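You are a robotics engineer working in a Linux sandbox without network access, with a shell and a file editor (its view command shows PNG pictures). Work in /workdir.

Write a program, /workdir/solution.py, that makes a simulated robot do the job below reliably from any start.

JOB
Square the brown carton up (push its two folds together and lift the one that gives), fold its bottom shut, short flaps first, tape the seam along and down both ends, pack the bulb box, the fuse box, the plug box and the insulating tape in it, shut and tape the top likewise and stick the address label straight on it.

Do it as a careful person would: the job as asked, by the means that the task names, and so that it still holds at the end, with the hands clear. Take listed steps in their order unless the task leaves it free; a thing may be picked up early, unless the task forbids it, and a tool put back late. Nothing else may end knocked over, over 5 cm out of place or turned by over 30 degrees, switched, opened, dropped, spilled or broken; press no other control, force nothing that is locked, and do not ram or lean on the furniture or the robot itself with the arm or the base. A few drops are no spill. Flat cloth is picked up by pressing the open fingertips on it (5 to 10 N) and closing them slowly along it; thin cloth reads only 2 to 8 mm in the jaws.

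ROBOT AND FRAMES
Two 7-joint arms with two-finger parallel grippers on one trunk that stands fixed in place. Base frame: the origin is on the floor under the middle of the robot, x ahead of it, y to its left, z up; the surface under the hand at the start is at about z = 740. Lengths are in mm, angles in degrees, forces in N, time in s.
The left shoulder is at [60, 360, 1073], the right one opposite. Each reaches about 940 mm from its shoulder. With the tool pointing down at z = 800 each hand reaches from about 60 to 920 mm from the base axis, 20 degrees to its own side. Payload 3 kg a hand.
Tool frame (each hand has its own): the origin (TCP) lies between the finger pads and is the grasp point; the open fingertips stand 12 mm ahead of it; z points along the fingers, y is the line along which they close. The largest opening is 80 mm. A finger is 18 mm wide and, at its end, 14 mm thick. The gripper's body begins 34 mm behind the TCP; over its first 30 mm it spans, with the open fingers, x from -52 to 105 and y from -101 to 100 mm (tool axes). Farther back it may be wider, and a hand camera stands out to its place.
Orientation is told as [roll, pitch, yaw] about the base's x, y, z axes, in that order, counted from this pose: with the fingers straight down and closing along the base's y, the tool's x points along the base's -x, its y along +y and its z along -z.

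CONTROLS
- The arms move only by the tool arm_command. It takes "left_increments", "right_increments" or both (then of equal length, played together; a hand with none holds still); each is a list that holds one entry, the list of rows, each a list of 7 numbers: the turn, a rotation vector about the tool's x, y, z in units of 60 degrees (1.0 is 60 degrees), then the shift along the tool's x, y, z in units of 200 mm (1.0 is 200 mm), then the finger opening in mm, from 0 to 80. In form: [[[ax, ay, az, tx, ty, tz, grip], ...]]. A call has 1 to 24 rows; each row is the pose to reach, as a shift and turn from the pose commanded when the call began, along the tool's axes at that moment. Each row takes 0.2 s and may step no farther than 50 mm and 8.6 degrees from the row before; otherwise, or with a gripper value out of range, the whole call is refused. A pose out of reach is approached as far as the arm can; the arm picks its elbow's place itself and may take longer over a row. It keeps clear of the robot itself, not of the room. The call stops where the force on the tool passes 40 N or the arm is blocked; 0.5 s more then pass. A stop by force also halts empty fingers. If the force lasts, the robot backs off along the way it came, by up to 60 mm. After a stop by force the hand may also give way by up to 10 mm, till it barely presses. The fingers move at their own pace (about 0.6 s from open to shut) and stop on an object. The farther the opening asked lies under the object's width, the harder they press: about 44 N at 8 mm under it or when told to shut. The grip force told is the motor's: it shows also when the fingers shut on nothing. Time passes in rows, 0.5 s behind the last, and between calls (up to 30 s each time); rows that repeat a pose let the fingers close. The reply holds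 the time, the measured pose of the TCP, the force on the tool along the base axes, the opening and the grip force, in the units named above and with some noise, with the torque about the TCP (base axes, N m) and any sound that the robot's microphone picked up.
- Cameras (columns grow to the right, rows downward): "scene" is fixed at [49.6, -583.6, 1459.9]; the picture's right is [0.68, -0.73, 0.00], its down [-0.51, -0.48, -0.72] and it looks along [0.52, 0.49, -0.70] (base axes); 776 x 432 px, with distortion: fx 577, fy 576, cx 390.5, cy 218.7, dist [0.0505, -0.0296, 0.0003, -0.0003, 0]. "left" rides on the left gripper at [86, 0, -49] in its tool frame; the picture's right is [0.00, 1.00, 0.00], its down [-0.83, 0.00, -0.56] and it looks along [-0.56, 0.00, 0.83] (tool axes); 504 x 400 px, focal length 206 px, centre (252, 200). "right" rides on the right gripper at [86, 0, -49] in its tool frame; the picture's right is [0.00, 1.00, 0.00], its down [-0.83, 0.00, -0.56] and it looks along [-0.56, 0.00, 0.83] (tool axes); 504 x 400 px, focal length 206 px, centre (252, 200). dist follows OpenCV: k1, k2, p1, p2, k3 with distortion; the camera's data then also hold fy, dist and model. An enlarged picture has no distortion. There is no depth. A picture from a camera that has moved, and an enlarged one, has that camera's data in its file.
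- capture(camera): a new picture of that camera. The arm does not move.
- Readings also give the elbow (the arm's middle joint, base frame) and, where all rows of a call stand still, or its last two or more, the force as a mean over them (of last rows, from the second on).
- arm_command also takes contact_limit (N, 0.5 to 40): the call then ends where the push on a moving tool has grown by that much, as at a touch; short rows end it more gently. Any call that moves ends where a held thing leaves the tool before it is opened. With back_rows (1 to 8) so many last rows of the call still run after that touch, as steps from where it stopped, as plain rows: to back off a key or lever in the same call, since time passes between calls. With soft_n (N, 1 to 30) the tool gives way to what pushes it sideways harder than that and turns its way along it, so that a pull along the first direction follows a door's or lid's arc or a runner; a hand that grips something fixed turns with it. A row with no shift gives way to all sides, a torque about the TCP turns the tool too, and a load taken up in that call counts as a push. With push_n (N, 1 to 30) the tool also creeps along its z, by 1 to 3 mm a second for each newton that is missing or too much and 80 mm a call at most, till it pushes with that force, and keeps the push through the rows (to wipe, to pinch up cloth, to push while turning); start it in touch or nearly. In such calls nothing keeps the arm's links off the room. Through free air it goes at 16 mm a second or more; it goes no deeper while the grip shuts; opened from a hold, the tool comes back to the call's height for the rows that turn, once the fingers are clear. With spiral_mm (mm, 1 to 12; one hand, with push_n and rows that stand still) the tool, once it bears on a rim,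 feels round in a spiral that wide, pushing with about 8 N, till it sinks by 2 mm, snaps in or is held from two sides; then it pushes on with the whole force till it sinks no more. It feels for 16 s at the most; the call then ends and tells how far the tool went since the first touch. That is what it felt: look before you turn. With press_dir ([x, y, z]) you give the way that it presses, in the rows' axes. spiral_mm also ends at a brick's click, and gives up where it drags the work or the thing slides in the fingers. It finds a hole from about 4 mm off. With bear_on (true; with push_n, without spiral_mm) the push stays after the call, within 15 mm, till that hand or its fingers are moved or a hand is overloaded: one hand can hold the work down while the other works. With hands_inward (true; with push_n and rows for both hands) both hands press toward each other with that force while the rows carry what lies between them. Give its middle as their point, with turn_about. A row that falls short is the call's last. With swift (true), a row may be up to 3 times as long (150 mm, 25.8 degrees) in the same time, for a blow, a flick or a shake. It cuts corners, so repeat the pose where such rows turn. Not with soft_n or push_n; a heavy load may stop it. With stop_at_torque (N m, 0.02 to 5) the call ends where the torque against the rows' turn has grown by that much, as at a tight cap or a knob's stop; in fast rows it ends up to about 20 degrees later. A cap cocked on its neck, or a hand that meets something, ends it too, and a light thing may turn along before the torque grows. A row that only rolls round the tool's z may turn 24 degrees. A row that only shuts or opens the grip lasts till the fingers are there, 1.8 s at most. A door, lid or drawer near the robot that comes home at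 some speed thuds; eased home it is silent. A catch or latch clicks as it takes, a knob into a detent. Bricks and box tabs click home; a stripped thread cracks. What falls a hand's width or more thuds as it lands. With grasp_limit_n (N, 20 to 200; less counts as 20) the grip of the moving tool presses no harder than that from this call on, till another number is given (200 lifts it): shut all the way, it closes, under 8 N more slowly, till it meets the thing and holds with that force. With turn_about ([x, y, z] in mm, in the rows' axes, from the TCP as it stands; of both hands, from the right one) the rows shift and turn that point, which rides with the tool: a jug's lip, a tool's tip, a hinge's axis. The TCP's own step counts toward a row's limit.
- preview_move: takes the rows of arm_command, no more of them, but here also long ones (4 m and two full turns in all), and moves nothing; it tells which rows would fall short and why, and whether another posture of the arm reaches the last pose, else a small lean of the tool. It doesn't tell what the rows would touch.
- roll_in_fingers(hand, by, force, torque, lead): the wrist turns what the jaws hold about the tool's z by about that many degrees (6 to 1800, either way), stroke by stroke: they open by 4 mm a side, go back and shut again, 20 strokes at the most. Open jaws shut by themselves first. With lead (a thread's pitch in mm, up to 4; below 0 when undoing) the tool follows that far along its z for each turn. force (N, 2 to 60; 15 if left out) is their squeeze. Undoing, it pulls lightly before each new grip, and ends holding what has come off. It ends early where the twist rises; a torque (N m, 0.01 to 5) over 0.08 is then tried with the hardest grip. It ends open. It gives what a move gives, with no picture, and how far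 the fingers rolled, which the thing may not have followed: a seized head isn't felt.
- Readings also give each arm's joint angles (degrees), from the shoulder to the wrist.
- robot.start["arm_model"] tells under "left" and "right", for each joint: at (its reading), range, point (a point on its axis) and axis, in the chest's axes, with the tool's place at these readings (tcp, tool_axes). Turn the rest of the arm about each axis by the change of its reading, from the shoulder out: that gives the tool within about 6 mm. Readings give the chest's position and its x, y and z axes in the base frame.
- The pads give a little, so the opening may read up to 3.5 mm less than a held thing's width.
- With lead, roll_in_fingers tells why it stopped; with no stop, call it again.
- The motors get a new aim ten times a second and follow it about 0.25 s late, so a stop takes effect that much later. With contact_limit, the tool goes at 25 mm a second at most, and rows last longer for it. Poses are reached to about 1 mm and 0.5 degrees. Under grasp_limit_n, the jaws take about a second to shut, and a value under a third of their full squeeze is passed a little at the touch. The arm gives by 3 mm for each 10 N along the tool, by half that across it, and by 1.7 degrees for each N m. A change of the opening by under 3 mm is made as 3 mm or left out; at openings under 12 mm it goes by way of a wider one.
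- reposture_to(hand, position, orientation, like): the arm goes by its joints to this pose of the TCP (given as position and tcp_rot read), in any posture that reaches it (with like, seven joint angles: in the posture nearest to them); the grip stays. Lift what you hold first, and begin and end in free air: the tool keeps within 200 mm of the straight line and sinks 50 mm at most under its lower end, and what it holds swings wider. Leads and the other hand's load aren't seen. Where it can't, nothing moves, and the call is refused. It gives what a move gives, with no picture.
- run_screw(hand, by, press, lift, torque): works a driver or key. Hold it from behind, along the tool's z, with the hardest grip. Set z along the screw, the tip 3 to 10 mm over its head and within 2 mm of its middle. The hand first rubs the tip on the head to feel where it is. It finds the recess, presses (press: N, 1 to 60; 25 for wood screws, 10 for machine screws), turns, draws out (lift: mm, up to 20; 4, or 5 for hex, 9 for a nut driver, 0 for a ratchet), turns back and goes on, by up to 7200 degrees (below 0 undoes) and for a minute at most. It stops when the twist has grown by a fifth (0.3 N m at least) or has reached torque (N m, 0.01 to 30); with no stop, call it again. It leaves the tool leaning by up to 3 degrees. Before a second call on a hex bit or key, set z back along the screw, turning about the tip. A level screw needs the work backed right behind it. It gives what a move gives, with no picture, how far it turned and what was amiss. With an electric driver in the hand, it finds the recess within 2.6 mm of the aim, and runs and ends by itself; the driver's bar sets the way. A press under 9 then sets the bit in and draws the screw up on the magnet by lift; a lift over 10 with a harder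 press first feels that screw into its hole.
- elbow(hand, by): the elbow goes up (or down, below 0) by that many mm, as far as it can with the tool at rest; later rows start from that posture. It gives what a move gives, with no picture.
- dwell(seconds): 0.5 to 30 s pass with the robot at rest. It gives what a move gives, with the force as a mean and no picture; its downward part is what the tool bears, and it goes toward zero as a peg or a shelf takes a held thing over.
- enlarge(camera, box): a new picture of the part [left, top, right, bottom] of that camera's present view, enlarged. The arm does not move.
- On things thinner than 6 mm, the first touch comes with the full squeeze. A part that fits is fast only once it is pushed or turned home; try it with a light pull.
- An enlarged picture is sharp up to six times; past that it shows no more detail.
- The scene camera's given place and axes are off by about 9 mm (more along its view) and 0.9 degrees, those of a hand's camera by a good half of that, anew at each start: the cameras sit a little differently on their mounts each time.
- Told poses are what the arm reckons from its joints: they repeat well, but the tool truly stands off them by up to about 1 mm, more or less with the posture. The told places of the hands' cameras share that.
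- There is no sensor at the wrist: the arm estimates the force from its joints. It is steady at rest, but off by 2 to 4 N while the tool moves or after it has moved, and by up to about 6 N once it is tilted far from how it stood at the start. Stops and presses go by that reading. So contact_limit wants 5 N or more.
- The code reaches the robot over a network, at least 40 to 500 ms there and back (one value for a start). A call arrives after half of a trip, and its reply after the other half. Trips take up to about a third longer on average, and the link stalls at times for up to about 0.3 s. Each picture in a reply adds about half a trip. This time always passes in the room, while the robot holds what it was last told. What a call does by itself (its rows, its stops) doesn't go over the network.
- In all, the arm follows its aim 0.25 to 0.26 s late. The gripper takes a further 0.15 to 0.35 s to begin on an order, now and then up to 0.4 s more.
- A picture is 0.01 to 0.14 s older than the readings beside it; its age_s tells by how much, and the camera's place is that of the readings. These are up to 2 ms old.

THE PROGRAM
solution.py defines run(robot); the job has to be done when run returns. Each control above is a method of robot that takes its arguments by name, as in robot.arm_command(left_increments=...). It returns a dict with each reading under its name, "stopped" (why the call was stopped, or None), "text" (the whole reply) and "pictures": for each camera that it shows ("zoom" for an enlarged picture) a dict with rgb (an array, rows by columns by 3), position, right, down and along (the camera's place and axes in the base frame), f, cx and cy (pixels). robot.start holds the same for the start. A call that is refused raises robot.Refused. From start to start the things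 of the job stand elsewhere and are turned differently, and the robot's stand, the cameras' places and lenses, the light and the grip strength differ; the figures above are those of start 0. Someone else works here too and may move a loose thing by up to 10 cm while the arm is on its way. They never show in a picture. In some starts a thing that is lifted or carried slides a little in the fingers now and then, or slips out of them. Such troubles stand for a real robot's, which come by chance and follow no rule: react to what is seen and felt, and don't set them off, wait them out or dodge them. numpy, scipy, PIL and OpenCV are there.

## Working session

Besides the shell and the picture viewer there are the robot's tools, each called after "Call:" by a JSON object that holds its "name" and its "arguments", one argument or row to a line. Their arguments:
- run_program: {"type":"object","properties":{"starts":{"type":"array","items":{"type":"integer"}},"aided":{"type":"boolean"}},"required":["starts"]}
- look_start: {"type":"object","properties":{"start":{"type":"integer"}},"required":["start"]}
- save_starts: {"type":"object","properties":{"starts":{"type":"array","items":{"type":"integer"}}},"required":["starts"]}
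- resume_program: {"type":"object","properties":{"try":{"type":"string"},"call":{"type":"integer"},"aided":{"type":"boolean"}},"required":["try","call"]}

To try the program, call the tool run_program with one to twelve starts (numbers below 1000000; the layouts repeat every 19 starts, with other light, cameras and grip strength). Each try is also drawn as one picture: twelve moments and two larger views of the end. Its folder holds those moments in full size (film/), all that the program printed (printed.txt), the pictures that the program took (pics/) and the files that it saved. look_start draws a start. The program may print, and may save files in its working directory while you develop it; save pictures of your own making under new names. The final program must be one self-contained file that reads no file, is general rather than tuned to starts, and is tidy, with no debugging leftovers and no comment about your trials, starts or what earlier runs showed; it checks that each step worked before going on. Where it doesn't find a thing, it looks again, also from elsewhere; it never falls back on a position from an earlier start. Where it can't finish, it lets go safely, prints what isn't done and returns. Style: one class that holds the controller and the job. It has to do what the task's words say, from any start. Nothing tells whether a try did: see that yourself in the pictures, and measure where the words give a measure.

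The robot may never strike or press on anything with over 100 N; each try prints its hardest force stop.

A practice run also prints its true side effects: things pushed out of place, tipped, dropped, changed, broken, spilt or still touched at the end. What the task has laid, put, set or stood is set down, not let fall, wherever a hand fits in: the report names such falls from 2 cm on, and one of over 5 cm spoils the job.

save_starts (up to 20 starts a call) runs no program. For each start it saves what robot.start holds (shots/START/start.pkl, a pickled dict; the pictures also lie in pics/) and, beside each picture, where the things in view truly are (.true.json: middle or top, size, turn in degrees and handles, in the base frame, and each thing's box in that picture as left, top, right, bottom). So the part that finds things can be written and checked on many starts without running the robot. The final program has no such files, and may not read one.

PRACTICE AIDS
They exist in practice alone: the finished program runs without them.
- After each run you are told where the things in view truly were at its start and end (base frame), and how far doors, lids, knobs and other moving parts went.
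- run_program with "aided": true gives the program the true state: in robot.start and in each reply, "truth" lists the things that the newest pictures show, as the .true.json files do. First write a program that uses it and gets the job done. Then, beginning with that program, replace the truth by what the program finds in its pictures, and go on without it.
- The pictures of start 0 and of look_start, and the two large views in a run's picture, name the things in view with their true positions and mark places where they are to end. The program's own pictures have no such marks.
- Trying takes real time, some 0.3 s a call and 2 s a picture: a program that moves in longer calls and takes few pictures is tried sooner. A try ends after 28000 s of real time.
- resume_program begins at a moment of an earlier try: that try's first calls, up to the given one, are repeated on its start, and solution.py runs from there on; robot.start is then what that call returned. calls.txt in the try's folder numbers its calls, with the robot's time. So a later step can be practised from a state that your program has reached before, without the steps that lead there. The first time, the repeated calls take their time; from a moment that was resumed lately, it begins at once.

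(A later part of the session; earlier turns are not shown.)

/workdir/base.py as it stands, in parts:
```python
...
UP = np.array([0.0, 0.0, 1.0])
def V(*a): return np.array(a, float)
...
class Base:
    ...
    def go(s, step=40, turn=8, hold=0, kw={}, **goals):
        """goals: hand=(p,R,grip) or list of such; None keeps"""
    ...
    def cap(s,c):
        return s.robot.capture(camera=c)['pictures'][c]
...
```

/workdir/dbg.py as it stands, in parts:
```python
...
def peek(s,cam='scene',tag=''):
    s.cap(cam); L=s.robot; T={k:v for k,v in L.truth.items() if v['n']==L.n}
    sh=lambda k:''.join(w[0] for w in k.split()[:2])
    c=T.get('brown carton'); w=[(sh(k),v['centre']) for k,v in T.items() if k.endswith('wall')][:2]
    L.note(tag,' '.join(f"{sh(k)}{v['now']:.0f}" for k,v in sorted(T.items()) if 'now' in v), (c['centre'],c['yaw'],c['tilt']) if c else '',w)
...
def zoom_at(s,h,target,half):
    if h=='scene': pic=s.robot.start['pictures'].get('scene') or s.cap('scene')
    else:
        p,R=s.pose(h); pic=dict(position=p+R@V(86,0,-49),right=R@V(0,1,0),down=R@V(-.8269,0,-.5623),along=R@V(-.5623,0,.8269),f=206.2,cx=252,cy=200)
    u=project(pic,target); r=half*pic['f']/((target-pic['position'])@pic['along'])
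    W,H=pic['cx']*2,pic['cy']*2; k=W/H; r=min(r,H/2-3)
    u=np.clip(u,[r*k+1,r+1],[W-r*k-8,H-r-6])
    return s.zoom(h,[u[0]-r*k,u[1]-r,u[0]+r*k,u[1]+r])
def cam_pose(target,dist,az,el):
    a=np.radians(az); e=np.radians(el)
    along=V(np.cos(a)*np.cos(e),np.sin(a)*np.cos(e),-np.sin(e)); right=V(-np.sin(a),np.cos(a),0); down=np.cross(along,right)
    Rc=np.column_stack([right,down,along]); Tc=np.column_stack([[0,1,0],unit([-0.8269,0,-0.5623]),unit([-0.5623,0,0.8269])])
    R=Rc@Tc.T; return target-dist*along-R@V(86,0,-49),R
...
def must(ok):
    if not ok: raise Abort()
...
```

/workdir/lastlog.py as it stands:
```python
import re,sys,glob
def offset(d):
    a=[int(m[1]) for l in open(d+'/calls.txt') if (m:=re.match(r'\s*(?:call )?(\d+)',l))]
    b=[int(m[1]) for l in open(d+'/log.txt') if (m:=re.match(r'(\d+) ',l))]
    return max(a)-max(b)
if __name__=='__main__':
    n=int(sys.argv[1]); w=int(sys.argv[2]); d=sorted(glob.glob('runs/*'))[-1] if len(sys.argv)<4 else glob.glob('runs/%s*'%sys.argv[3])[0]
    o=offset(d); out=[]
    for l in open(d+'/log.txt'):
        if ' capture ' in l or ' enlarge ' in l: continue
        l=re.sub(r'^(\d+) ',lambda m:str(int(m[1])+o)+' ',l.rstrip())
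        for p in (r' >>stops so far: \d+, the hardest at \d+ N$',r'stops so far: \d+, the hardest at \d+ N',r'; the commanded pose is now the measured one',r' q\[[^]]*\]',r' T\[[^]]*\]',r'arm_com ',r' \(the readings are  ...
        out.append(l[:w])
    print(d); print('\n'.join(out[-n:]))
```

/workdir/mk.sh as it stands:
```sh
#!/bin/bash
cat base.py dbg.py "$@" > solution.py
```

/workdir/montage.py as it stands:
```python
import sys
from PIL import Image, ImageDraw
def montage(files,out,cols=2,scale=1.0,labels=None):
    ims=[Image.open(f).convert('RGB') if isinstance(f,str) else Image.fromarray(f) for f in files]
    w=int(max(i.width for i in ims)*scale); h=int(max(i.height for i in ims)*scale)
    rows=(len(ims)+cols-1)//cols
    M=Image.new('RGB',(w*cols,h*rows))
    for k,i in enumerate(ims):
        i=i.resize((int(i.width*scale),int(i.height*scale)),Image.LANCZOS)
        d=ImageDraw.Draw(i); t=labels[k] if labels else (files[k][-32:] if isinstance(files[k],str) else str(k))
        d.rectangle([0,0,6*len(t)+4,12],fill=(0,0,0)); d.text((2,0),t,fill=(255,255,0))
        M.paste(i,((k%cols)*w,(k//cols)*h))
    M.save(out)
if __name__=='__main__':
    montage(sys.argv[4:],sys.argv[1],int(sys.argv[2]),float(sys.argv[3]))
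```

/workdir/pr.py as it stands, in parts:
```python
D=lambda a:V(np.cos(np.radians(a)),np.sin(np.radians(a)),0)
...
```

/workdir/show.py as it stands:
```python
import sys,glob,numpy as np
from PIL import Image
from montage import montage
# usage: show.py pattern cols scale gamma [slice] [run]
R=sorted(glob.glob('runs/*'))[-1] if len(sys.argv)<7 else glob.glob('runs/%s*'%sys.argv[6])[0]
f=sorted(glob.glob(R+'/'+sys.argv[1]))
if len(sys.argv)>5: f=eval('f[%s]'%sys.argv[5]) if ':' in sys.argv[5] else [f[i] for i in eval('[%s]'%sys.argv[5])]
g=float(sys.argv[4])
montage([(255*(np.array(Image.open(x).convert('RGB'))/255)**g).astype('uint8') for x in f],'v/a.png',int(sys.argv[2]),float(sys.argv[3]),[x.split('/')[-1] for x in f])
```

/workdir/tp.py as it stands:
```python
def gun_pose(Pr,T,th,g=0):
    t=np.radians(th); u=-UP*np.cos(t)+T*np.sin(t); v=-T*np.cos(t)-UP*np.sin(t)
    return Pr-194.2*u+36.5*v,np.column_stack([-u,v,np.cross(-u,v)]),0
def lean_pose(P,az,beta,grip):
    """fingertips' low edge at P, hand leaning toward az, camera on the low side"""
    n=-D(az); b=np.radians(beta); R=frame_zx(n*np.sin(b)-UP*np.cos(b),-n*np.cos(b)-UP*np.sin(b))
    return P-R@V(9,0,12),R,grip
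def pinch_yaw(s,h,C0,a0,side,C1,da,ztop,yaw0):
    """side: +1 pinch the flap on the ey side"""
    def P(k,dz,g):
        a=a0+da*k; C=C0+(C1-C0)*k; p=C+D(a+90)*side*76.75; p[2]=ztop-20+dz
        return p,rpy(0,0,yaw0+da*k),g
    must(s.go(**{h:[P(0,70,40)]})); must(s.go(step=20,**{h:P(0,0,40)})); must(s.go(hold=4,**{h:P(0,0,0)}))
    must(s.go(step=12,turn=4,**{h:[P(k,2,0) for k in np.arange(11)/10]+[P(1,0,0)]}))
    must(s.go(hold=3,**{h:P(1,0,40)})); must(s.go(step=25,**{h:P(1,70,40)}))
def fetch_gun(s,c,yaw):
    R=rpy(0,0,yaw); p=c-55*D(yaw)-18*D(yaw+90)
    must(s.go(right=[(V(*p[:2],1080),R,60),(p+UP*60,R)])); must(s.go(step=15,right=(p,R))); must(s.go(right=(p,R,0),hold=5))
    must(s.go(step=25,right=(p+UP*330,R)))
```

View /workdir/v/a.png

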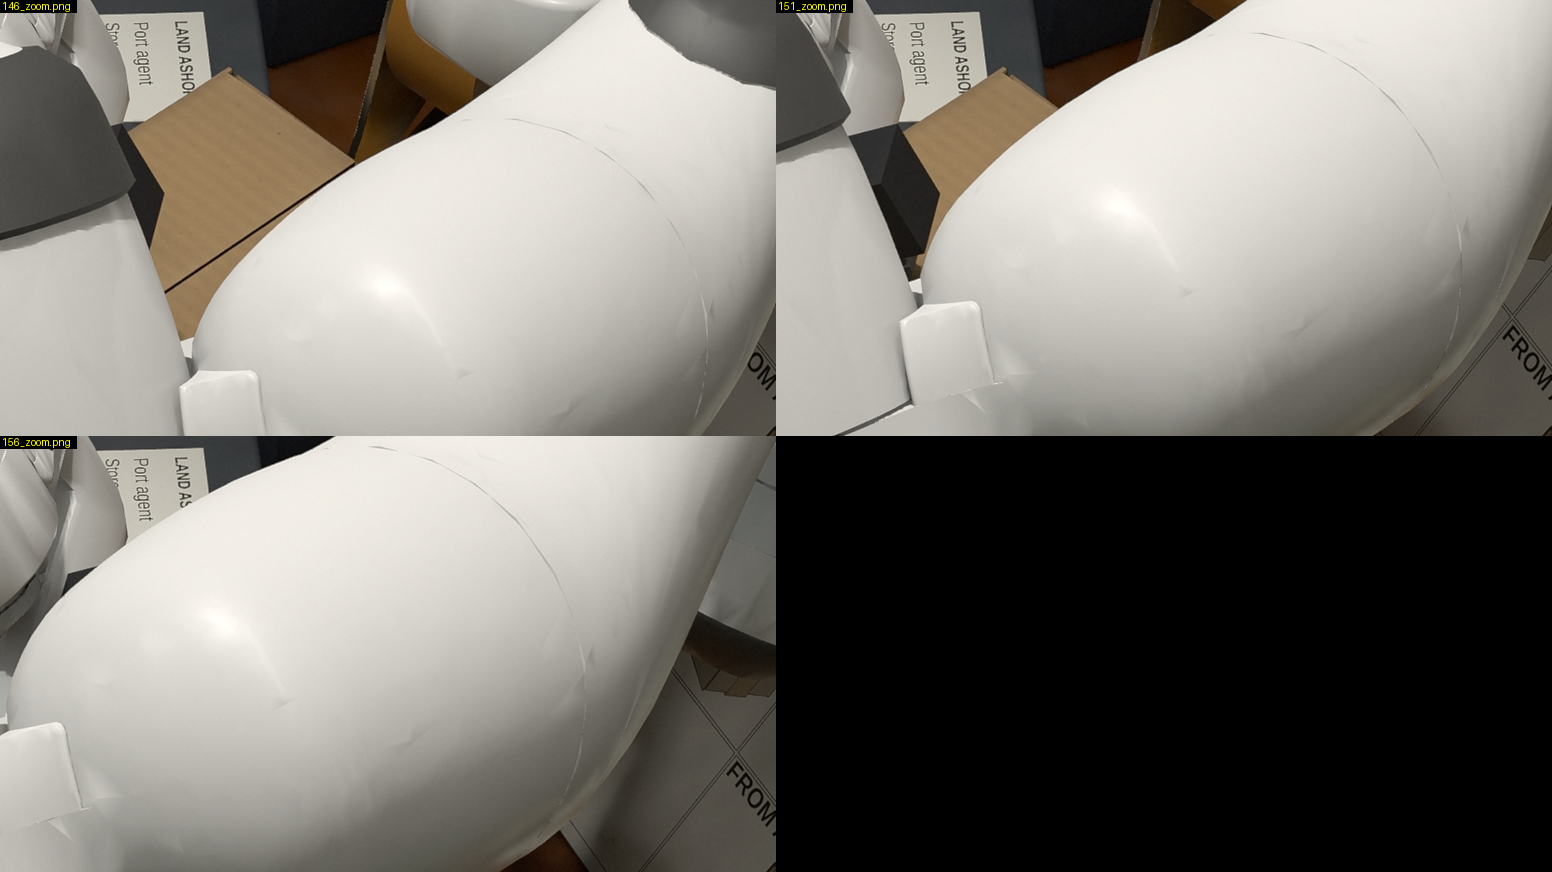

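View /workdir/runs/035_start15/film.png

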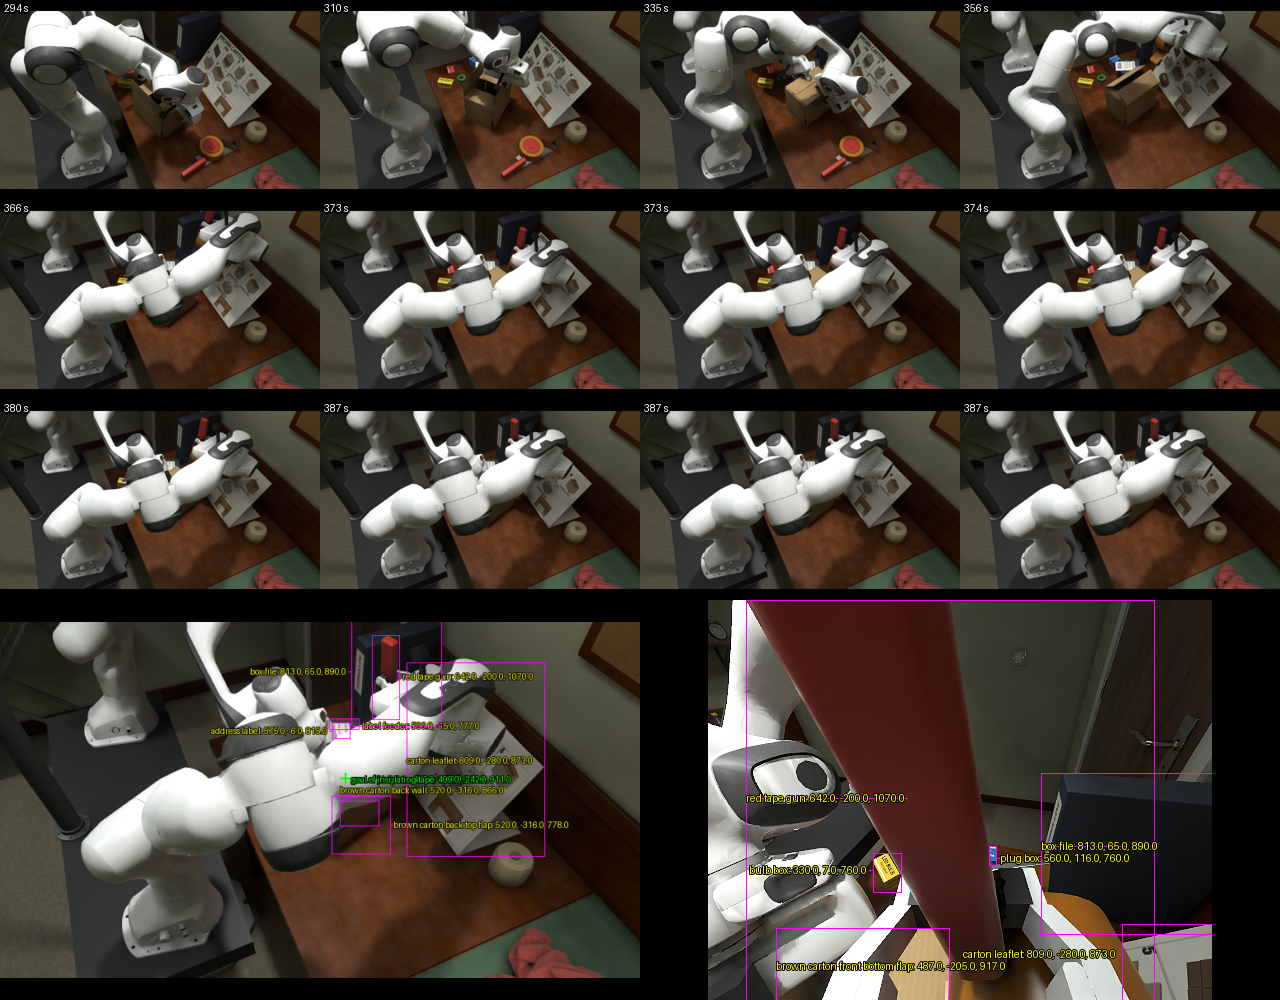

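```bash
cd /workdir && python3 show.py 'pics/157_left.png' 1 2 0.7; ls v | head -50; cat gun.py | head -40
```

```text
a.png
b.png
c.png
def gun_pose(Pr,T,th):
    t=np.radians(th); u=-UP*np.cos(t)+T*np.sin(t); v=-T*np.cos(t)-UP*np.sin(t)
    return Pr-194.2*u+36.5*v,np.column_stack([-u,v,np.cross(-u,v)]),0
```

View /workdir/v/a.png

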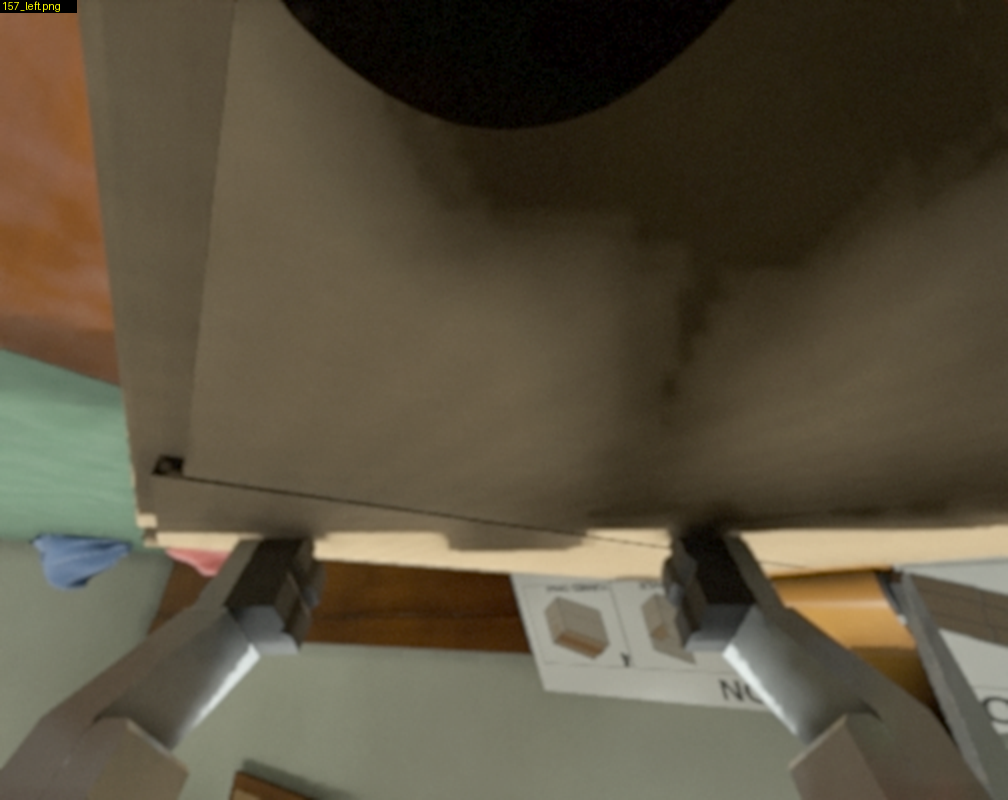

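```bash
cd /workdir && cat > e3.py <<'EOF'
def main(s,L):
    a=18; T=-D(a); top=V(499.5,-246.3,917.7); s.grip['right']=0
    s.cmd['right']=gun_pose(top-T*70+UP*9,T,5)[:2]
    must(s.go(step=3,right=gun_pose(top-T*74+UP*10,T,5),hold=3))
    H=lambda dz:lean_pose(top+T*50+UP*dz,a+126,28,80)
    must(s.go(step=5,left=H(20))); peek(s,'scene','released')
    must(s.go(left=H(110)))
    p,R=cam_pose(top-T*95,190,a-60,25)
    must(s.go(left=(p,R))); zoom_at(s,'left',top-T*95,90)
    for z in (16,24,36): must(s.go(step=3,right=gun_pose(top-T*74+UP*z,T,5),hold=3))
    zoom_at(s,'left',top-T*95,90)
    for x in (60,45,30): must(s.go(step=3,right=gun_pose(top-T*x+UP*36,T,5),hold=3))
    zoom_at(s,'left',top-T*75,90)
EOF
./mk.sh pr.py tp.py e3.py; python3 dry.py 035 118 | tail -20
```

```text
dry ok 14 calls 18 s
```

Call:
{"name": "resume_program", "arguments": {
  "try": "runs/035_start15",
  "call": 118,
  "aided": true
}}

```text
start 15: the program ran to its end; ended at 406 s after 14 calls; force stops 0; side effects: tape gun is still touched; picture: runs/036_start15/film.png
truly, at the start (base frame, mm): brown carton middle [427.0, -180.0, 742.0], turned -83.0 degrees; bulb box middle [330.0, 7.0, 760.0], turned -36.0 degrees; brown carton inside top [383.0, -186.0, 818.0], turned -83.0 degrees; fuse box middle [395.0, 105.0, 752.0], turned -99.0 degrees; plug box middle [560.0, 116.0, 760.0], turned -168.0 degrees; insulating tape middle [430.0, 17.0, 749.0], turned 88.0 degrees; address label middle [575.0, -6.0, 815.0], turned -111.0 degrees; label feeder middle [599.0, -15.0, 777.0], turned -111.0 degrees; brown carton back top flap middle [533.0, -319.0, 751.0], turned to 0.0 degrees (shut 90.0, open 0.0); brown carton back wall middle [445.0, -329.0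, 751.0], turned to 178.0 degrees (shut 90.0, open 0.0); box file middle [813.0, 65.0, 890.0], turned -88.0 degrees; brown carton right top flap middle [533.0, -354.0, 744.0], turned to -0.0 degrees (shut 90.0, open 0.0); brown carton right wall middle [449.0, -364.0, 744.0], turned to 2.0 degrees (shut 90.0, open 0.0); brown carton back bottom flap middle [356.0, -340.0, 751.0], turned to 0.0 degrees (shut 90.0, open 0.0); brown carton right bottom flap middle [364.0, -374.0, 744.0], turned to -0.0 degrees (shut 90.0, open 0.0); brown carton front top flap middle [515.0, -170.0, 742.0], turned to 0.0 degrees (shut 90.0, open 0.0)
truly, at the end (base frame, mm): brown carton middle [399.0, -197.0, 866.0], turned -160.0 degrees; bulb box middle [330.0, 7.0, 760.0], turned -36.0 degrees; fuse box middle [395.0, 105.0, 752.0], turned -99.0 degrees; plug box middle [560.0, 116.0, 760.0], turned -168.0 degrees; insulating tape middle [430.0, 17.0, 749.0], turned 88.0 degrees; address label middle [575.0, -6.0, 815.0], turned -111.0 degrees; red tape gun middle [591.0, -217.0, 1087.0], turned -166.0 degrees; brown carton left bottom flap middle [492.0, -244.0, 913.0], turned to 89.9 degrees (shut 90.0, open 0.0); brown carton left wall middle [528.0, -232.0, 866.0], turned to 88.2 degrees (shut 90.0, open 0.0); brown carton front bottom flap middle [409.0, -225.0, 941.0], turned to 51.8 degrees (shut 90.0, open 0.0); brown carton back bottom flap middle [437.0, -315.0, 941.0], turned to 50.7 degrees (shut 90.0, open 0.0); brown carton left top flap middle [529.0, -232.0, 782.0], turned to -1.3 degrees (shut 90.0, open 0.0); brown carton back wall middle [447.0, -343.0, 866.0], turned to 91.8 degrees (shut 90.0, open 0.0); brown carton right bottom flap middle [354.0, -296.0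, 913.0], turned to 91.1 degrees (shut 90.0, open 0.0); brown carton front top flap middle [399.0, -198.0, 778.0], turned to 1.4 degrees (shut 90.0, open 0.0); label feeder middle [599.0, -15.0, 777.0], turned -111.0 degrees
truly, parts that move: brown carton back top flap turns from 90 (shut) to 0 (open) degrees: 0 at the start, 0 to 0.9 on the way, 0.2 at the end; brown carton back wall turns from 90 (shut) to 0 (open) degrees: 178 at the start, 91.3 to 178 on the way, 91.8 at the end; brown carton right top flap turns from 90 (shut) to 0 (open) degrees: -0 at the start, -0 to 1.4 on the way, 1.3 at the end; brown carton right wall turns from 90 (shut) to 0 (open) degrees: 2 at the start, 2 to 88.7 on the way, 88.2 at the end; brown carton back bottom flap turns from 90 (shut) to 0 (open) degrees: 0 at the start, 0 to 90.1 on the way, 50.7 at the end; brown carton right bottom flap turns from 90 (shut) to 0 (open) degrees: -0 at the start, -0 to 91.2 on the way, 91.1 at the end; brown carton front top flap turns from 90 (shut) to 0 (open) degrees: 0 at the start, 0 to 1.8 on the way, 1.4 at the end; brown carton left bottom flap turns from 90 (shut) to 0 (open) degrees: 90 at the start, 89.9 to 90 on the way, 89.9 at the end
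```

```bash
cd /workdir && python3 show.py 'pics/*zoom.png' 3 1 0.7 && cat runs/036_start15/log.txt | cut -c1-260
```

```text
1 arm_com t388.3   |r [622.1 -206.8 1121.0] [-94.6 86.5 -166.7] F[2.7 1.7 6.3] T[0.16 -0.62 -0.34] w25.5 g33 q[-61 48 71 104 43 81 69] >>stops so far: 3, the hardest at 48 N
2 arm_com t389.7   |l [454.8 -262.1 948.9] [0.2 -27.7 -35.9] F[0.5 0.1 0.1] T[-0.17 0.04 -0.05] w79.8 g0 q[45 32 13 100 -38 26 51] >>stops so far: 3, the hardest at 48 N
3 capture tNone {'camera': 'scene'} 
# released bb73 bt0 bw92 fb75 ft2 rb91 rt1 rw88 ([470.0, -171.0, 866.0], -161.0, 90) [('rw', [387.0, -280.0, 866.0]), ('bw', [515.0, -318.0, 866.0])]
4 arm_com t391.1   |l [454.4 -262.2 1037.6] [0.2 -27.6 -35.9] F[0.1 0.0 -0.4] T[0.06 -0.01 0.19] w79.8 g0 q[42 25 17 98 -31 35 43] >>heard: rip / stops so far: 3, the hardest at 48 N
5 arm_com t392.6   |l [535.9 -167.5 996.2] [0.2 -30.7 -42.2] F[0.3 0.2 -0.3] T[-0.01 -0.06 0.02] w79.8 g0 q[29 23 18 110 -28 18 27] >>stops so far: 3, the hardest at 48 N
6 enlarge tNone {'camera': 'left', 'box': [np.float64(127.07919456152416), np.float64(105.3310764275933), np.float64(375.2698373870573), np.float64(302.30777708277833)]} 
7 arm_com t394.4   |r [621.2 -206.9 1123.5] [-90.6 84.9 -162.6] F[-0.4 -0.7 -5.4] T[0.01 0.07 -0.37] w22.1 g33 q[-61 48 71 105 43 81 71] >>stops so far: 3, the hardest at 48 N
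8 arm_com t396.2   |r [620.6 -206.9 1132.0] [-90.6 84.9 -162.5] F[-0.4 -1.8 -5.2] T[-0.03 0.11 -0.29] w22.1 g33 q[-62 47 72 104 44 81 71] >>stops so far: 3, the hardest at 48 N
9 arm_com t398.2   |r [620.6 -206.7 1143.9] [-90.7 84.9 -162.6] F[-1.9 0.2 -5.2] T[-0.02 0.13 -0.38] w22.1 g33 q[-62 47 73 104 44 81 73] >>stops so far: 3, the hardest at 48 N
10 enlarge tNone {'camera': 'left', 'box': [np.float64(126.13745740897834), np.float64(105.61290708200075), np.float64(374.32631889793487), np.float64(302.588193977998)]} 
11 arm_com t400.7   |r [608.0 -211.2 1144.3] [-90.6 84.9 -162.5] F[-0.8 0.8 -4.9] T[0.03 0.17 -0.21] w22.1 g33 q[-65 45 74 107 44 81 72] >>stops so far: 3, the hardest at 48 N
12 arm_com t402.9   |r [593.8 -216.0 1144.3] [-90.5 84.9 -162.4] F[-1.1 0.3 -4.7] T[-0.09 0.17 -0.17] w22.1 g33 q[-68 44 76 110 45 82 70] >>stops so far: 3, the hardest at 48 N
13 arm_com t405.4   |r [579.5 -220.7 1143.9] [-90.7 85.0 -162.6] F[-1.5 0.3 -5.6] T[0.02 0.19 -0.27] w22.1 g32 q[-71 42 77 113 46 82 69] >>stops so far: 3, the hardest at 48 N
14 enlarge tNone {'camera': 'left', 'box': [np.float64(99.84528873608329), np.float64(95.9751482229944), np.float64(360.6634964295839), np.float64(302.97372575751876)]} 
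```

View /workdir/v/a.png

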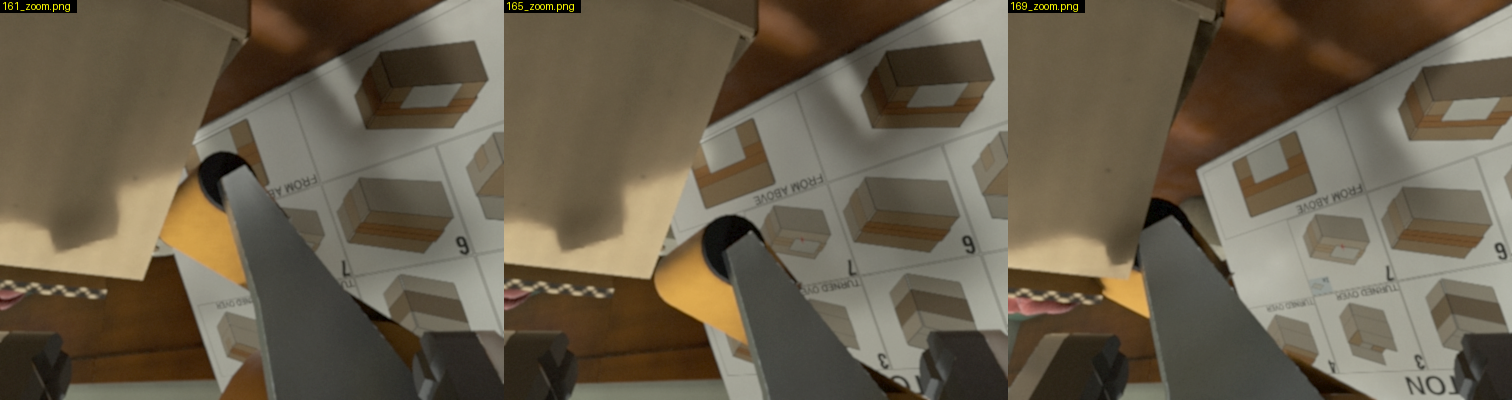

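```bash
cd /workdir && cat > e3.py <<'EOF'
def main(s,L):
    a=18; T=-D(a); top=V(499.5,-246.3,917.7); s.grip['right']=0
    th=32
    must(s.go(step=15,right=[gun_pose(top-T*140+UP*40,T,th),gun_pose(top-T*135-UP*55,T,th)]))
    for d in (0,5,10,14): must(s.go(step=3,right=gun_pose(top-T*(125.5-d)-UP*55,T,th),hold=3))
    for z in (-45,-35,-25,-15): must(s.go(step=3,right=gun_pose(top-T*(125.5-14)+UP*z,T,th),hold=3))
    for d,z in ((0,-15),(-5,0),(-5,20),(-5,40),(-5,70)): must(s.go(step=4,right=gun_pose(top-T*(125.5-d)+UP*z,T,th),hold=3))
    peek(s); s.cap('left'); s.cap('right')
EOF
./mk.sh pr.py tp.py e3.py; python3 dry.py 035 104 all | tail -20; cat dry.py | head -60
```

```text
1 gap 73 | r [ 755. -163. 1008.] [ -90.   58. -162.] err 0 marg 16(j7) clear (-33, 'leaflet') q[-12  60  18  62  66 100  93]
2 gap 74 | r [ 746. -166. 1008.] [ -90.   58. -162.] err 0 marg 27(j7) clear (-31, 'leaflet') q[-10  57  14  65  70 102  91]
3 gap 77 | r [ 741. -168. 1008.] [ -90.   58. -162.] err 0 marg 29(j7) clear (-29, 'leaflet') q[-10  55  13  67  70 102  90]
4 gap 79 | r [ 737. -169. 1008.] [ -90.   58. -162.] err 0 marg 30(j7) clear (-27, 'leaflet') q[-10  54  12  69  71 102  89]
5 gap 82 | r [ 733. -171. 1008.] [ -90.   58. -162.] err 0 marg 30(j7) clear (-23, 'leaflet') q[-10  53  12  70  71 102  88]
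6 gap 83 | r [ 733. -171. 1018.] [ -90.   58. -162.] err 0 marg 30(j7) clear (-20, 'leaflet') q[ -9  52  11  71  72 103  89]
7 gap 86 | r [ 733. -171. 1028.] [ -90.   58. -162.] err 0 marg 30(j7) clear (-16, 'leaflet') q[ -9  51  10  71  72 103  89]
8 gap 88 | r [ 733. -171. 1038.] [ -90.   58. -162.] err 0 marg 29(j7) clear (-11, 'leaflet') q[ -8  50   9  71  73 104  90]
9 gap 89 | r [ 733. -171. 1048.] [ -90.   58. -162.] err 0 marg 28(j7) clear (-6, 'leaflet') q[ -8  50   9  71  74 104  91]
10 gap 82 | r [ 746. -166. 1048.] [ -90.   58. -162.] err 0 marg 26(j7) clear (-14, 'leaflet') q[ -7  53   8  66  75 105  93]
11 gap 82 | r [ 751. -165. 1063.] [ -90.   58. -162.] err 0 marg 24(j7) clear (-13, 'leaflet') q[ -6  53   7  64  76 105  95]
12 gap 82 | r [ 751. -165. 1083.] [ -90.   58. -162.] err 0 marg 23(j7) clear (-2, 'leaflet') q[ -6  51   6  64  77 106  96]
13 gap 83 | r [ 751. -165. 1103.] [ -90.   58. -162.] err 0 marg 21(j7) clear (17, 'leaflet') q[ -5  50   5  64  78 107  98]
14 gap 84 | r [ 751. -165. 1133.] [ -90.   58. -162.] err 0 marg 19(j7) clear (36, 'leaflet') q[ -5  48   4  63  80 107 100]
dry ok 17 calls 29 s
"""dry run of solution.py on the kinematic model: python3 dry.py run call [start]"""
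import sys,re,glob,io,builtins,numpy as np,pickle
from kin import *
import kin
from lastlog import offset
def state(run,call):
    q={h:ARM[h].at.copy() for h in ARM}; w={h:80. for h in ARM}
    if run=='-': return q,w
    d=glob.glob('runs/%s*'%run)[0]; call-=offset(d)
    for l in open(d+'/log.txt'):
        m=re.match(r'(\d+) ',l)
        if not m or int(m[1])>call: continue
        for m in re.finditer(r'\|([lr]) .*? w([\d.-]+) g\S+ q\[([^]]*)\]',l):
            h='left' if m[1]=='l' else 'right'; q[h]=V(*map(float,m[3].split())); w[h]=float(m[2])
    return q,w
class Fake:
    class Refused(Exception): pass
    def __init__(s,q,w,T):
        s.q=q; s.w=w; s.O=obstacles(T); s.P={h:ARM[h].fk(q[h])[:2] for h in q}; s.n=0; s.t=0; s.start=s.reply(); s.start['arm_model']=ST['arm_model']
    def reply(s):
        r=dict(time=round(s.t,1),stopped=None,text='',pictures={})
        for h in s.q:
            r.update({h+'_position':list(s.P[h][0].round(1)),h+'_tcp_rot':list(to_rpy(s.P[h][1]).round(2)),h+'_force':[0,0,0],h+'_torque':[0,0,0],h+'_gripper_width':s.w[h],h+'_grip_force':0,h+'_joint angles':list(s.q[h])})
        r['chest position']=ST['chest position']; r['chest axes']=ST['chest axes']
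        return r
    def arm_command(s,**k):
        s.n+=1; P0=dict(s.P); worst={}; gap=1e9
        rows={h:k[h+'_increments'][0] for h in s.q if h+'_increments' in k}; N=len(next(iter(rows.values()))); s.t+=N*.2+.6
        for i in range(N):
            for h in rows:
                a=V(*rows[h][i]); p=P0[h][0]+P0[h][1]@a[3:6]*200; R=P0[h][1]@Rot.from_rotvec(np.radians(a[:3]*60)).as_matrix()
                if np.linalg.norm(p-s.P[h][0])>50.01 or np.degrees(Rot.from_matrix(R@s.P[h][1].T).magnitude())>8.61: print('STEP too long',s.n,i)
                s.q[h],e=ARM[h].ik(p,R,s.q[h],it=14,avoid=.3); s.P[h]=(p,R); s.w[h]=a[6]
                m=ARM[h].margin(s.q[h]); c=clearance(h,p,R,a[6],s.q[h],s.O)[0]
                o=worst.setdefault(h,[0,(999,0),(999,'')]); o[0]=max(o[0],e); o[1]=min(o[1],(m.min(),int(m.argmin())+1)); o[2]=min(o[2],c[:2])
            gap=min(gap,armgap(s.q['left'],s.q['right']))
        if ALL or gap<15 or any(o[0]>2 or o[1][0]<4 or o[2][0]<3 for o in worst.values()):
            print(s.n,'gap %.0f'%gap,*[f"| {h[0]} {s.P[h][0].round()} {to_rpy(s.P[h][1]).round()} err {o[0]:.0f} marg {o[1][0]:.0f}(j{o[1][1]}) clear {o[2]} q{s.q[h].round().astype(int)}" for h,o in worst.items()])
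        return s.reply()
    def reposture_to(s,hand,position,orientation,like=None):
        s.n+=1; s.t+=3; p=V(*position); R=rpy(*orientation); s.q[hand],e=ARM[hand].ik(p,R,V(*like),avoid=0); s.P[hand]=(p,R); print(s.n,'reposture',e,s.q[hand].round()); return s.reply()
    def dwell(s,seconds): s.n+=1; s.t+=seconds; return s.reply()
    def capture(s,camera): s.n+=1; r=s.reply(); r['pictures']={camera:ST['pictures'][camera]}; return r
    def enlarge(s,camera,box): s.n+=1; r=s.reply(); r['pictures']={'zoom':None}; return r
if __name__=='__main__':
    ALL='all' in sys.argv; a=[x for x in sys.argv[1:] if x!='all']
    q,w=state(a[0],int(a[1])); F=Fake(q,w,things(int(a[2]) if len(a)>2 else 15))
    G={}; exec(open('solution.py').read().replace("open('log.txt','w')","open('/tmp/drylog.txt','w')"),G); G['DRY']=True; G['run'](F); print('dry ok',F.n,'calls',round(F.t),'s')
```

```bash
cd /workdir && sed -i 's/th=32/th=15/; s/for d in (0,5,10,14)/for d in (0,6,12,16)/; s/125.5-14/125.5-16/' e3.py && ./mk.sh pr.py tp.py e3.py; python3 dry.py 035 104 all | cut -c1-150 | head -6; cat kin.py | sed -n 1,200p
```

```text
1 gap 130 | r [ 709. -178. 1041.] [ -90.   75. -162.] err 0 marg 32(j7) clear (17, 'leaflet') q[-32  54  44  81  51  89  76]
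2 gap 128 | r [ 700. -181. 1041.] [ -90.   75. -162.] err 0 marg 43(j7) clear (19, 'leaflet') q[-32  51  42  84  53  90  75]
3 gap 122 | r [ 694. -183. 1041.] [ -90.   75. -162.] err 0 marg 45(j7) clear (26, 'leaflet') q[-33  50  41  85  54  90  74]
4 gap 117 | r [ 689. -185. 1041.] [ -90.   75. -162.] err 0 marg 46(j7) clear (32, 'leaflet') q[-33  49  41  87  54  91  73]
5 gap 113 | r [ 685. -186. 1041.] [ -90.   75. -162.] err 0 marg 46(j7) clear (36, 'leaflet') q[-33  48  40  88  55  91  72]
6 gap 114 | r [ 685. -186. 1051.] [ -90.   75. -162.] err 0 marg 46(j7) clear (39, 'leaflet') q[-33  47  40  88  56  92  73]
import numpy as np, pickle, re, glob
from base import *
def rodr(a,t):
    K=np.array([[0,-a[2],a[1]],[a[2],0,-a[0]],[-a[1],a[0],0]]); return np.eye(3)+np.sin(t)*K+(1-np.cos(t))*K@K
class Arm:
    def __init__(s,start,h):
        m=start['arm_model'][h]; A=np.array(start['chest axes']).T; o=V(*start['chest position'])
        s.at=V(*m['at']); s.ax=np.array([unit(A@a) for a in m['axis']]); s.pt=np.array([o+A@p for p in m['point']])
        s.tcp=o+A@m['tcp']; s.R=A@np.array(m['tool_axes']).T; s.lo,s.hi=np.array(m['range']).T
    def fk(s,q):
        R=np.eye(3); t=np.zeros(3); ax=[];pt=[]
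        for i in range(7):
            ax.append(R@s.ax[i]); pt.append(R@s.pt[i]+t)
            Ri=rodr(s.ax[i],np.radians(q[i]-s.at[i])); t=t+R@(s.pt[i]-Ri@s.pt[i]); R=R@Ri
        return R@s.tcp+t,R@s.R,np.array(ax),np.array(pt)
    def ik(s,p,R,q,it=40,avoid=1.0):
        q=q.copy()
        for k in range(it):
            P,Q,ax,pt=s.fk(q)
            e=np.r_[(p-P)/300,Rot.from_matrix(R@Q.T).as_rotvec()]
            J=np.vstack([np.cross(ax,P-pt).T/300,ax.T])
            Ji=J.T@np.linalg.inv(J@J.T+1e-4*np.eye(6))
            g=np.exp(-(q-s.lo)/12)-np.exp(-(s.hi-q)/12)
            dq=Ji@e+(np.eye(7)-Ji@J)@g*avoid*(k<it-5)
            dq*=min(1,0.3/(np.abs(dq).max()+1e-9))
            q=np.clip(q+np.degrees(dq),s.lo,s.hi)
            if np.linalg.norm(e)<1e-3 and np.abs(dq).max()<2e-3: break
        P,Q,ax,pt=s.fk(q)
        return q,np.linalg.norm(p-P)+3*np.degrees(Rot.from_matrix(R@Q.T).magnitude())
    def margin(s,q): return np.minimum(q-s.lo,s.hi-q)
    def track(s,poses,q=None,avoid=0.3):
        q=s.at.copy() if q is None else q; out=[]
        p0,Ra=s.fk(q)[:2]
        for p,R,*_ in poses:
            rv=Rot.from_matrix(Ra.T@R).as_rotvec(); n=int(max(np.linalg.norm(p-p0)/60,np.linalg.norm(rv)/0.25))+1
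            for i in range(1,n+1): q,e=s.ik(p0+(p-p0)*i/n,Ra@Rot.from_rotvec(rv*i/n).as_matrix(),q,it=14 if i<n else 30,avoid=avoid)
            out.append((q,e)); p0,Ra=p,R
        return out
ST=pickle.load(open('shots/15/start.pkl','rb')); ARM={h:Arm(ST,h) for h in('left','right')}
def report(h,poses,q=None):
    for (q,e),P in zip(ARM[h].track(poses,q),poses):
        pt=ARM[h].fk(q)[3]
        print(h[0],P[0].round(),to_rpy(P[1]).round(),'q',q.round().astype(int),'err %.0f'%e,'marg %.0f'%ARM[h].margin(q).min(),'elbow',pt[3].round(),'wrist',pt[5].round())
from world import things
def hand_spheres(g):
    S=[]
    for k in(-1,1):
        S+=[(0,k*(g/2+6),3,10),(0,k*(g/2+16),-24,12),(0,k*92,-46,15),(0,k*70,-130,26)]
    S+=[(0,y,z,22) for y in(-82,-41,0,41,82) for z in(-55,-82)]
    S+=[(-42,0,-62,24),(92,0,-65,22),(55,0,-82,10),(0,0,-130,48),(0,0,-185,52),(0,0,-240,52)]
    return np.array(S,float)
def boxdist(P,b):
    c,half,R=b; d=np.abs((P-c)@R)-half
    return np.linalg.norm(np.maximum(d,0),axis=-1)+np.minimum(d.max(-1),0)
def obstacles(T):
    O={'table':(V(600,0,640),V(1000,1000,100),np.eye(3))}
    for n,t in T.items():
        if n.startswith(('brown','address')) or 'size' not in t: continue
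        R=rot(UP,t['yaw']); c=V(*t['centre'])
        if n=='red tape gun':
            O['roll']=(c+R@V(35,7,0),V(50,50,29),R); O['handle']=(c+R@V(-94,-18,0),V(62,12,16),R); O['nose']=(c+R@V(120,-40,0),V(34,24,29),R)
        elif n=='carton leaflet':
            Rt=R@rot([1,0,0],-28); O['leaflet']=(c+R@V(0,-22,0),V(210,4,150),Rt)
        else: O[n]=(c,V(*t['size'])/2,R)
    return O
def clearance(h,p,R,g,q,O):
    S=hand_spheres(g); P=p+S[:,:3]@R.T; r=S[:,3]
    if q is not None:
        pt=ARM[h].fk(q)[3]; P=np.vstack([P,pt[5],pt[5]*.7+pt[3]*.3,pt[5]*.35+pt[3]*.65,pt[3]]); r=np.r_[r,70,60,60,70]
    out=[]
    for n,b in O.items():
        d=boxdist(P,b)-r; out.append((round(d.min()),n,int(d.argmin())))
    return sorted(out)[:2]
def arm_spheres(h,q,g=60):
    p,R,ax,pt=ARM[h].fk(q); S=hand_spheres(g); P=[p+S[:,:3]@R.T]; r=[S[:,3]]
    t=np.linspace(0,1,6)[:,None]
    P+=[pt[5]*t+pt[3]*(1-t),pt[0]*t+pt[2]*(1-t),pt[0]-UP*333*t]; r+=[np.full(6,62),np.full(6,70),np.full(6,75)]
    return np.vstack(P),np.concatenate(r)
def armgap(ql,qr):
    a,ra=arm_spheres('left',ql); b,rb=arm_spheres('right',qr)
    return (np.linalg.norm(a[:,None]-b[None],axis=-1)-ra[:,None]-rb[None]).min()
def check(seqs,O,q0={},tags=None):
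    res={h:ARM[h].track(P,q0.get(h),avoid=0.5) for h,P in seqs.items()}
    for i in range(len(next(iter(seqs.values())))):
        line=f'{tags[i] if tags else i}: '
        for h in seqs:
            q,e=res[h][i]; p,R,g=seqs[h][i]
            line+=f"{h[0]} q{q.round().astype(int)} e{e:.0f} m{ARM[h].margin(q).min():.0f} {clearance(h,p,R,g,q,O)} | "
        if len(seqs)==2: line+='gap %.0f'%armgap(res['left'][i][0],res['right'][i][0])
        print(line)
```

Call:
{"name": "resume_program", "arguments": {
  "try": "runs/035_start15",
  "call": 104,
  "aided": true
}}

```text
start 15: the program ran to its end; ended at 396 s after 17 calls; force stops 0; side effects: parcel back bottom is still touched; parcel front bottom is still touched; tape gun is still touched; picture: runs/037_start15/film.png
truly, at the start (base frame, mm): brown carton middle [427.0, -180.0, 742.0], turned -83.0 degrees; bulb box middle [330.0, 7.0, 760.0], turned -36.0 degrees; brown carton inside top [383.0, -186.0, 818.0], turned -83.0 degrees; fuse box middle [395.0, 105.0, 752.0], turned -99.0 degrees; plug box middle [560.0, 116.0, 760.0], turned -168.0 degrees; insulating tape middle [430.0, 17.0, 749.0], turned 88.0 degrees; address label middle [575.0, -6.0, 815.0], turned -111.0 degrees; label feeder middle [599.0, -15.0, 777.0], turned -111.0 degrees; brown carton back top flap middle [533.0, -319.0, 751.0], turned to 0.0 degrees (shut 90.0, open 0.0); brown carton back wall middle [445.0, -329.0, 751.0], turned to 178.0 degrees (shut 90.0, open 0.0); box file middle [813.0, 65.0, 890.0], turned -88.0 degrees; brown carton right top flap middle [533.0, -354.0, 744.0], turned to -0.0 degrees (shut 90.0, open 0.0); brown carton right wall middle [449.0, -364.0, 744.0], turned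 to 2.0 degrees (shut 90.0, open 0.0); brown carton back bottom flap middle [356.0, -340.0, 751.0], turned to 0.0 degrees (shut 90.0, open 0.0); brown carton right bottom flap middle [364.0, -374.0, 744.0], turned to -0.0 degrees (shut 90.0, open 0.0); brown carton front top flap middle [515.0, -170.0, 742.0], turned to 0.0 degrees (shut 90.0, open 0.0)
truly, at the end (base frame, mm): brown carton middle [474.0, -170.0, 866.0], turned -161.0 degrees; bulb box middle [330.0, 7.0, 760.0], turned -36.0 degrees; brown carton inside top [499.0, -242.0, 911.0], turned -161.0 degrees; fuse box middle [395.0, 105.0, 752.0], turned -99.0 degrees; address label middle [575.0, -6.0, 815.0], turned -111.0 degrees; brown carton right bottom flap middle [428.0, -267.0, 912.0], turned to 91.2 degrees (shut 90.0, open 0.0); brown carton back bottom flap middle [508.0, -280.0, 917.0], turned to 89.8 degrees (shut 90.0, open 0.0); brown carton front bottom flap middle [487.0, -206.0, 917.0], turned to 90.0 degrees (shut 90.0, open 0.0); red tape gun middle [707.0, -179.0, 1108.0], turned -161.0 degrees; brown carton right wall middle [391.0, -279.0, 866.0], turned to 88.4 degrees (shut 90.0, open 0.0); brown carton back wall middle [520.0, -316.0, 866.0], turned to 91.6 degrees (shut 90.0, open 0.0); brown carton right top flap middle [392.0, -278.0, 782.0], turned to 1.3 degrees (shut 90.0, open 0.0); brown carton back top flap middle [520.0, -316.0, 778.0], turned to 0.7 degrees (shut 90.0, open 0.0); label feeder middle [599.0, -15.0, 777.0], turned -111.0 degrees; carton leaflet middle [809.0, -280.0, 873.0], turned -92.0 degrees; box file middle [813.0, 65.0, 890.0], turned -88.0 degrees
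truly, parts that move: brown carton back top flap turns from 90 (shut) to 0 (open) degrees: 0 at the start, 0 to 0.9 on the way, 0.7 at the end; brown carton back wall turns from 90 (shut) to 0 (open) degrees: 178 at the start, 91.3 to 178 on the way, 91.6 at the end; brown carton right top flap turns from 90 (shut) to 0 (open) degrees: -0 at the start, -0 to 1.4 on the way, 1.3 at the end; brown carton right wall turns from 90 (shut) to 0 (open) degrees: 2 at the start, 2 to 88.7 on the way, 88.4 at the end; brown carton back bottom flap turns from 90 (shut) to 0 (open) degrees: 0 at the start, 0 to 89.8 on the way, 89.8 at the end; brown carton right bottom flap turns from 90 (shut) to 0 (open) degrees: -0 at the start, -0 to 91.2 on the way, 91.2 at the end; brown carton front top flap turns from 90 (shut) to 0 (open) degrees: 0 at the start, 0 to 3.1 on the way, 2.3 at the end; brown carton left bottom flap turns from 90 (shut) to 0 (open) degrees: 90 at the start, 90 to 90 on the way, 90 at the end
```

```bash
cd /workdir && cat $(ls -d runs/* | tail -1)/log.txt | sed 's/stops so far.*//' | cut -c1-260
```

```text
1 arm_com t368.6   |r [709.3 -178.6 1040.3] [-89.9 75.0 -161.9] F[-1.3 0.4 -4.5] T[-0.1 0.17 -0.16] w22.1 g33 q[-41 63 60 82 36 81 82] >>
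2 arm_com t370.6   |r [700.9 -181.2 1040.7] [-89.7 75.0 -161.8] F[-1.4 -0.1 -5.5] T[0.04 0.19 -0.27] w22.1 g32 q[-43 61 60 85 37 81 81] >>
3 arm_com t372.4   |r [695.4 -183.4 1041.4] [-89.9 75.9 -162.0] F[0.9 1.0 -4.5] T[0.11 -0.27 -0.36] w22.1 g33 q[-44 61 60 86 37 81 80] >>
4 arm_com t374.1   |r [690.3 -184.5 1040.6] [-89.7 76.6 -162.0] F[4.3 1.8 -5.5] T[0.44 -0.57 -0.2] w22.1 g33 q[-45 60 61 88 37 80 78] >>
5 arm_com t375.7   |r [686.0 -185.8 1041.2] [-89.4 76.8 -161.6] F[3.5 1.6 -6.1] T[0.35 -0.76 -0.37] w22.4 g33 q[-46 60 61 89 37 80 78] >>
6 arm_com t377.7   |r [686.1 -185.7 1050.2] [-89.2 76.6 -161.4] F[4.1 1.6 -6.0] T[0.24 -0.87 -0.33] w22.4 g33 q[-46 59 61 89 38 80 79] >>
7 arm_com t379.8   |r [685.8 -186.0 1060.6] [-89.4 76.6 -161.6] F[2.3 1.1 -5.2] T[0.17 -0.76 -0.49] w22.4 g33 q[-46 58 62 89 38 80 79] >>heard: rip / 
8 arm_com t381.8   |r [685.8 -185.9 1070.7] [-89.6 76.6 -161.7] F[2.7 0.4 -5.7] T[0.23 -0.77 -0.46] w22.4 g33 q[-46 57 62 89 39 81 80] >>heard: rip / 
9 arm_com t383.8   |r [685.8 -186.3 1080.9] [-89.3 76.7 -161.5] F[3.4 2.1 -5.0] T[0.12 -0.82 -0.29] w22.4 g33 q[-47 56 63 89 39 81 81] >>
10 arm_com t385.8   |r [700.3 -181.3 1081.0] [-89.7 75.0 -161.8] F[-1.6 -0.6 -5.2] T[-0.09 0.03 -0.21] w22.1 g32 q[-44 58 61 85 39 82 83] >>
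11 arm_com t387.9   |r [705.0 -179.6 1096.1] [-89.7 75.0 -161.8] F[-0.7 0.4 -5.1] T[-0.12 0.03 -0.3] w22.1 g33 q[-43 58 62 83 39 83 85] >>
12 arm_com t390.1   |r [704.5 -179.4 1115.7] [-89.7 75.0 -161.8] F[-0.8 0.7 -5.0] T[-0.02 0.05 -0.23] w22.1 g32 q[-43 56 62 83 40 83 86] >>
13 arm_com t392.3   |r [704.8 -179.6 1135.9] [-89.7 75.0 -161.8] F[-1.0 0.3 -4.8] T[-0.07 0.12 -0.24] w22.1 g34 q[-44 56 64 82 40 83 88] >>
14 arm_com t395.2   |r [704.8 -179.9 1165.9] [-89.7 75.0 -161.8] F[-1.0 0.1 -5.6] T[-0.06 0.22 -0.31] w22.1 g33 q[-44 54 66 81 41 84 90] >>
15 capture tNone {'camera': 'scene'} 
#  bb90 bt1 bw92 fb90 ft2 rb91 rt1 rw88 ([474.0, -170.0, 866.0], -161.0, 90) [('rw', [391.0, -279.0, 866.0]), ('bw', [520.0, -316.0, 866.0])]
16 capture tNone {'camera': 'left'} 
17 capture tNone {'camera': 'right'} 
```

```bash
cd /workdir && cat > e3.py <<'EOF'
def main(s,L):
    a=18; T=-D(a); top=V(499.5,-246.3,917.7); s.grip['right']=0
    p,R=s.cmd['right']
    must(s.go(step=25,right=[(p+UP*60,R),(p+V(-60,-260,80),R)]))
    p,R=s.cmd['left']; must(s.go(step=15,left=(p+UP*130,R)))
    p,R=cam_pose(top-T*113-UP*30,200,-150,45)
    must(s.go(left=[(p+UP*80,R),(p,R)])); zoom_at(s,'left',top-T*113-UP*30,110)
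EOF
./mk.sh pr.py tp.py e3.py; python3 dry.py 037 118 all | cut -c1-150 | head -8
```

```text
1 gap 263 | r [ 645. -433. 1251.] [ -86.   77. -158.] err 0 marg 27(j7) clear (148, 'leaflet') q[-51  40  39  69  57 122  90]
2 gap 477 | l [ 554.  155. 1130.] [ 0.  0. -0.] err 0 marg 48(j4) clear (98, 'box file') q[ 18  -4   5 115   0  70  22]
3 gap 185 | l [ 648. -187.  997.] [   0.  -11. -150.] err 49 marg 37(j4) clear (72, 'box file') q[  35   57   11   43    0   84 -108]
dry ok 4 calls 11 s
```

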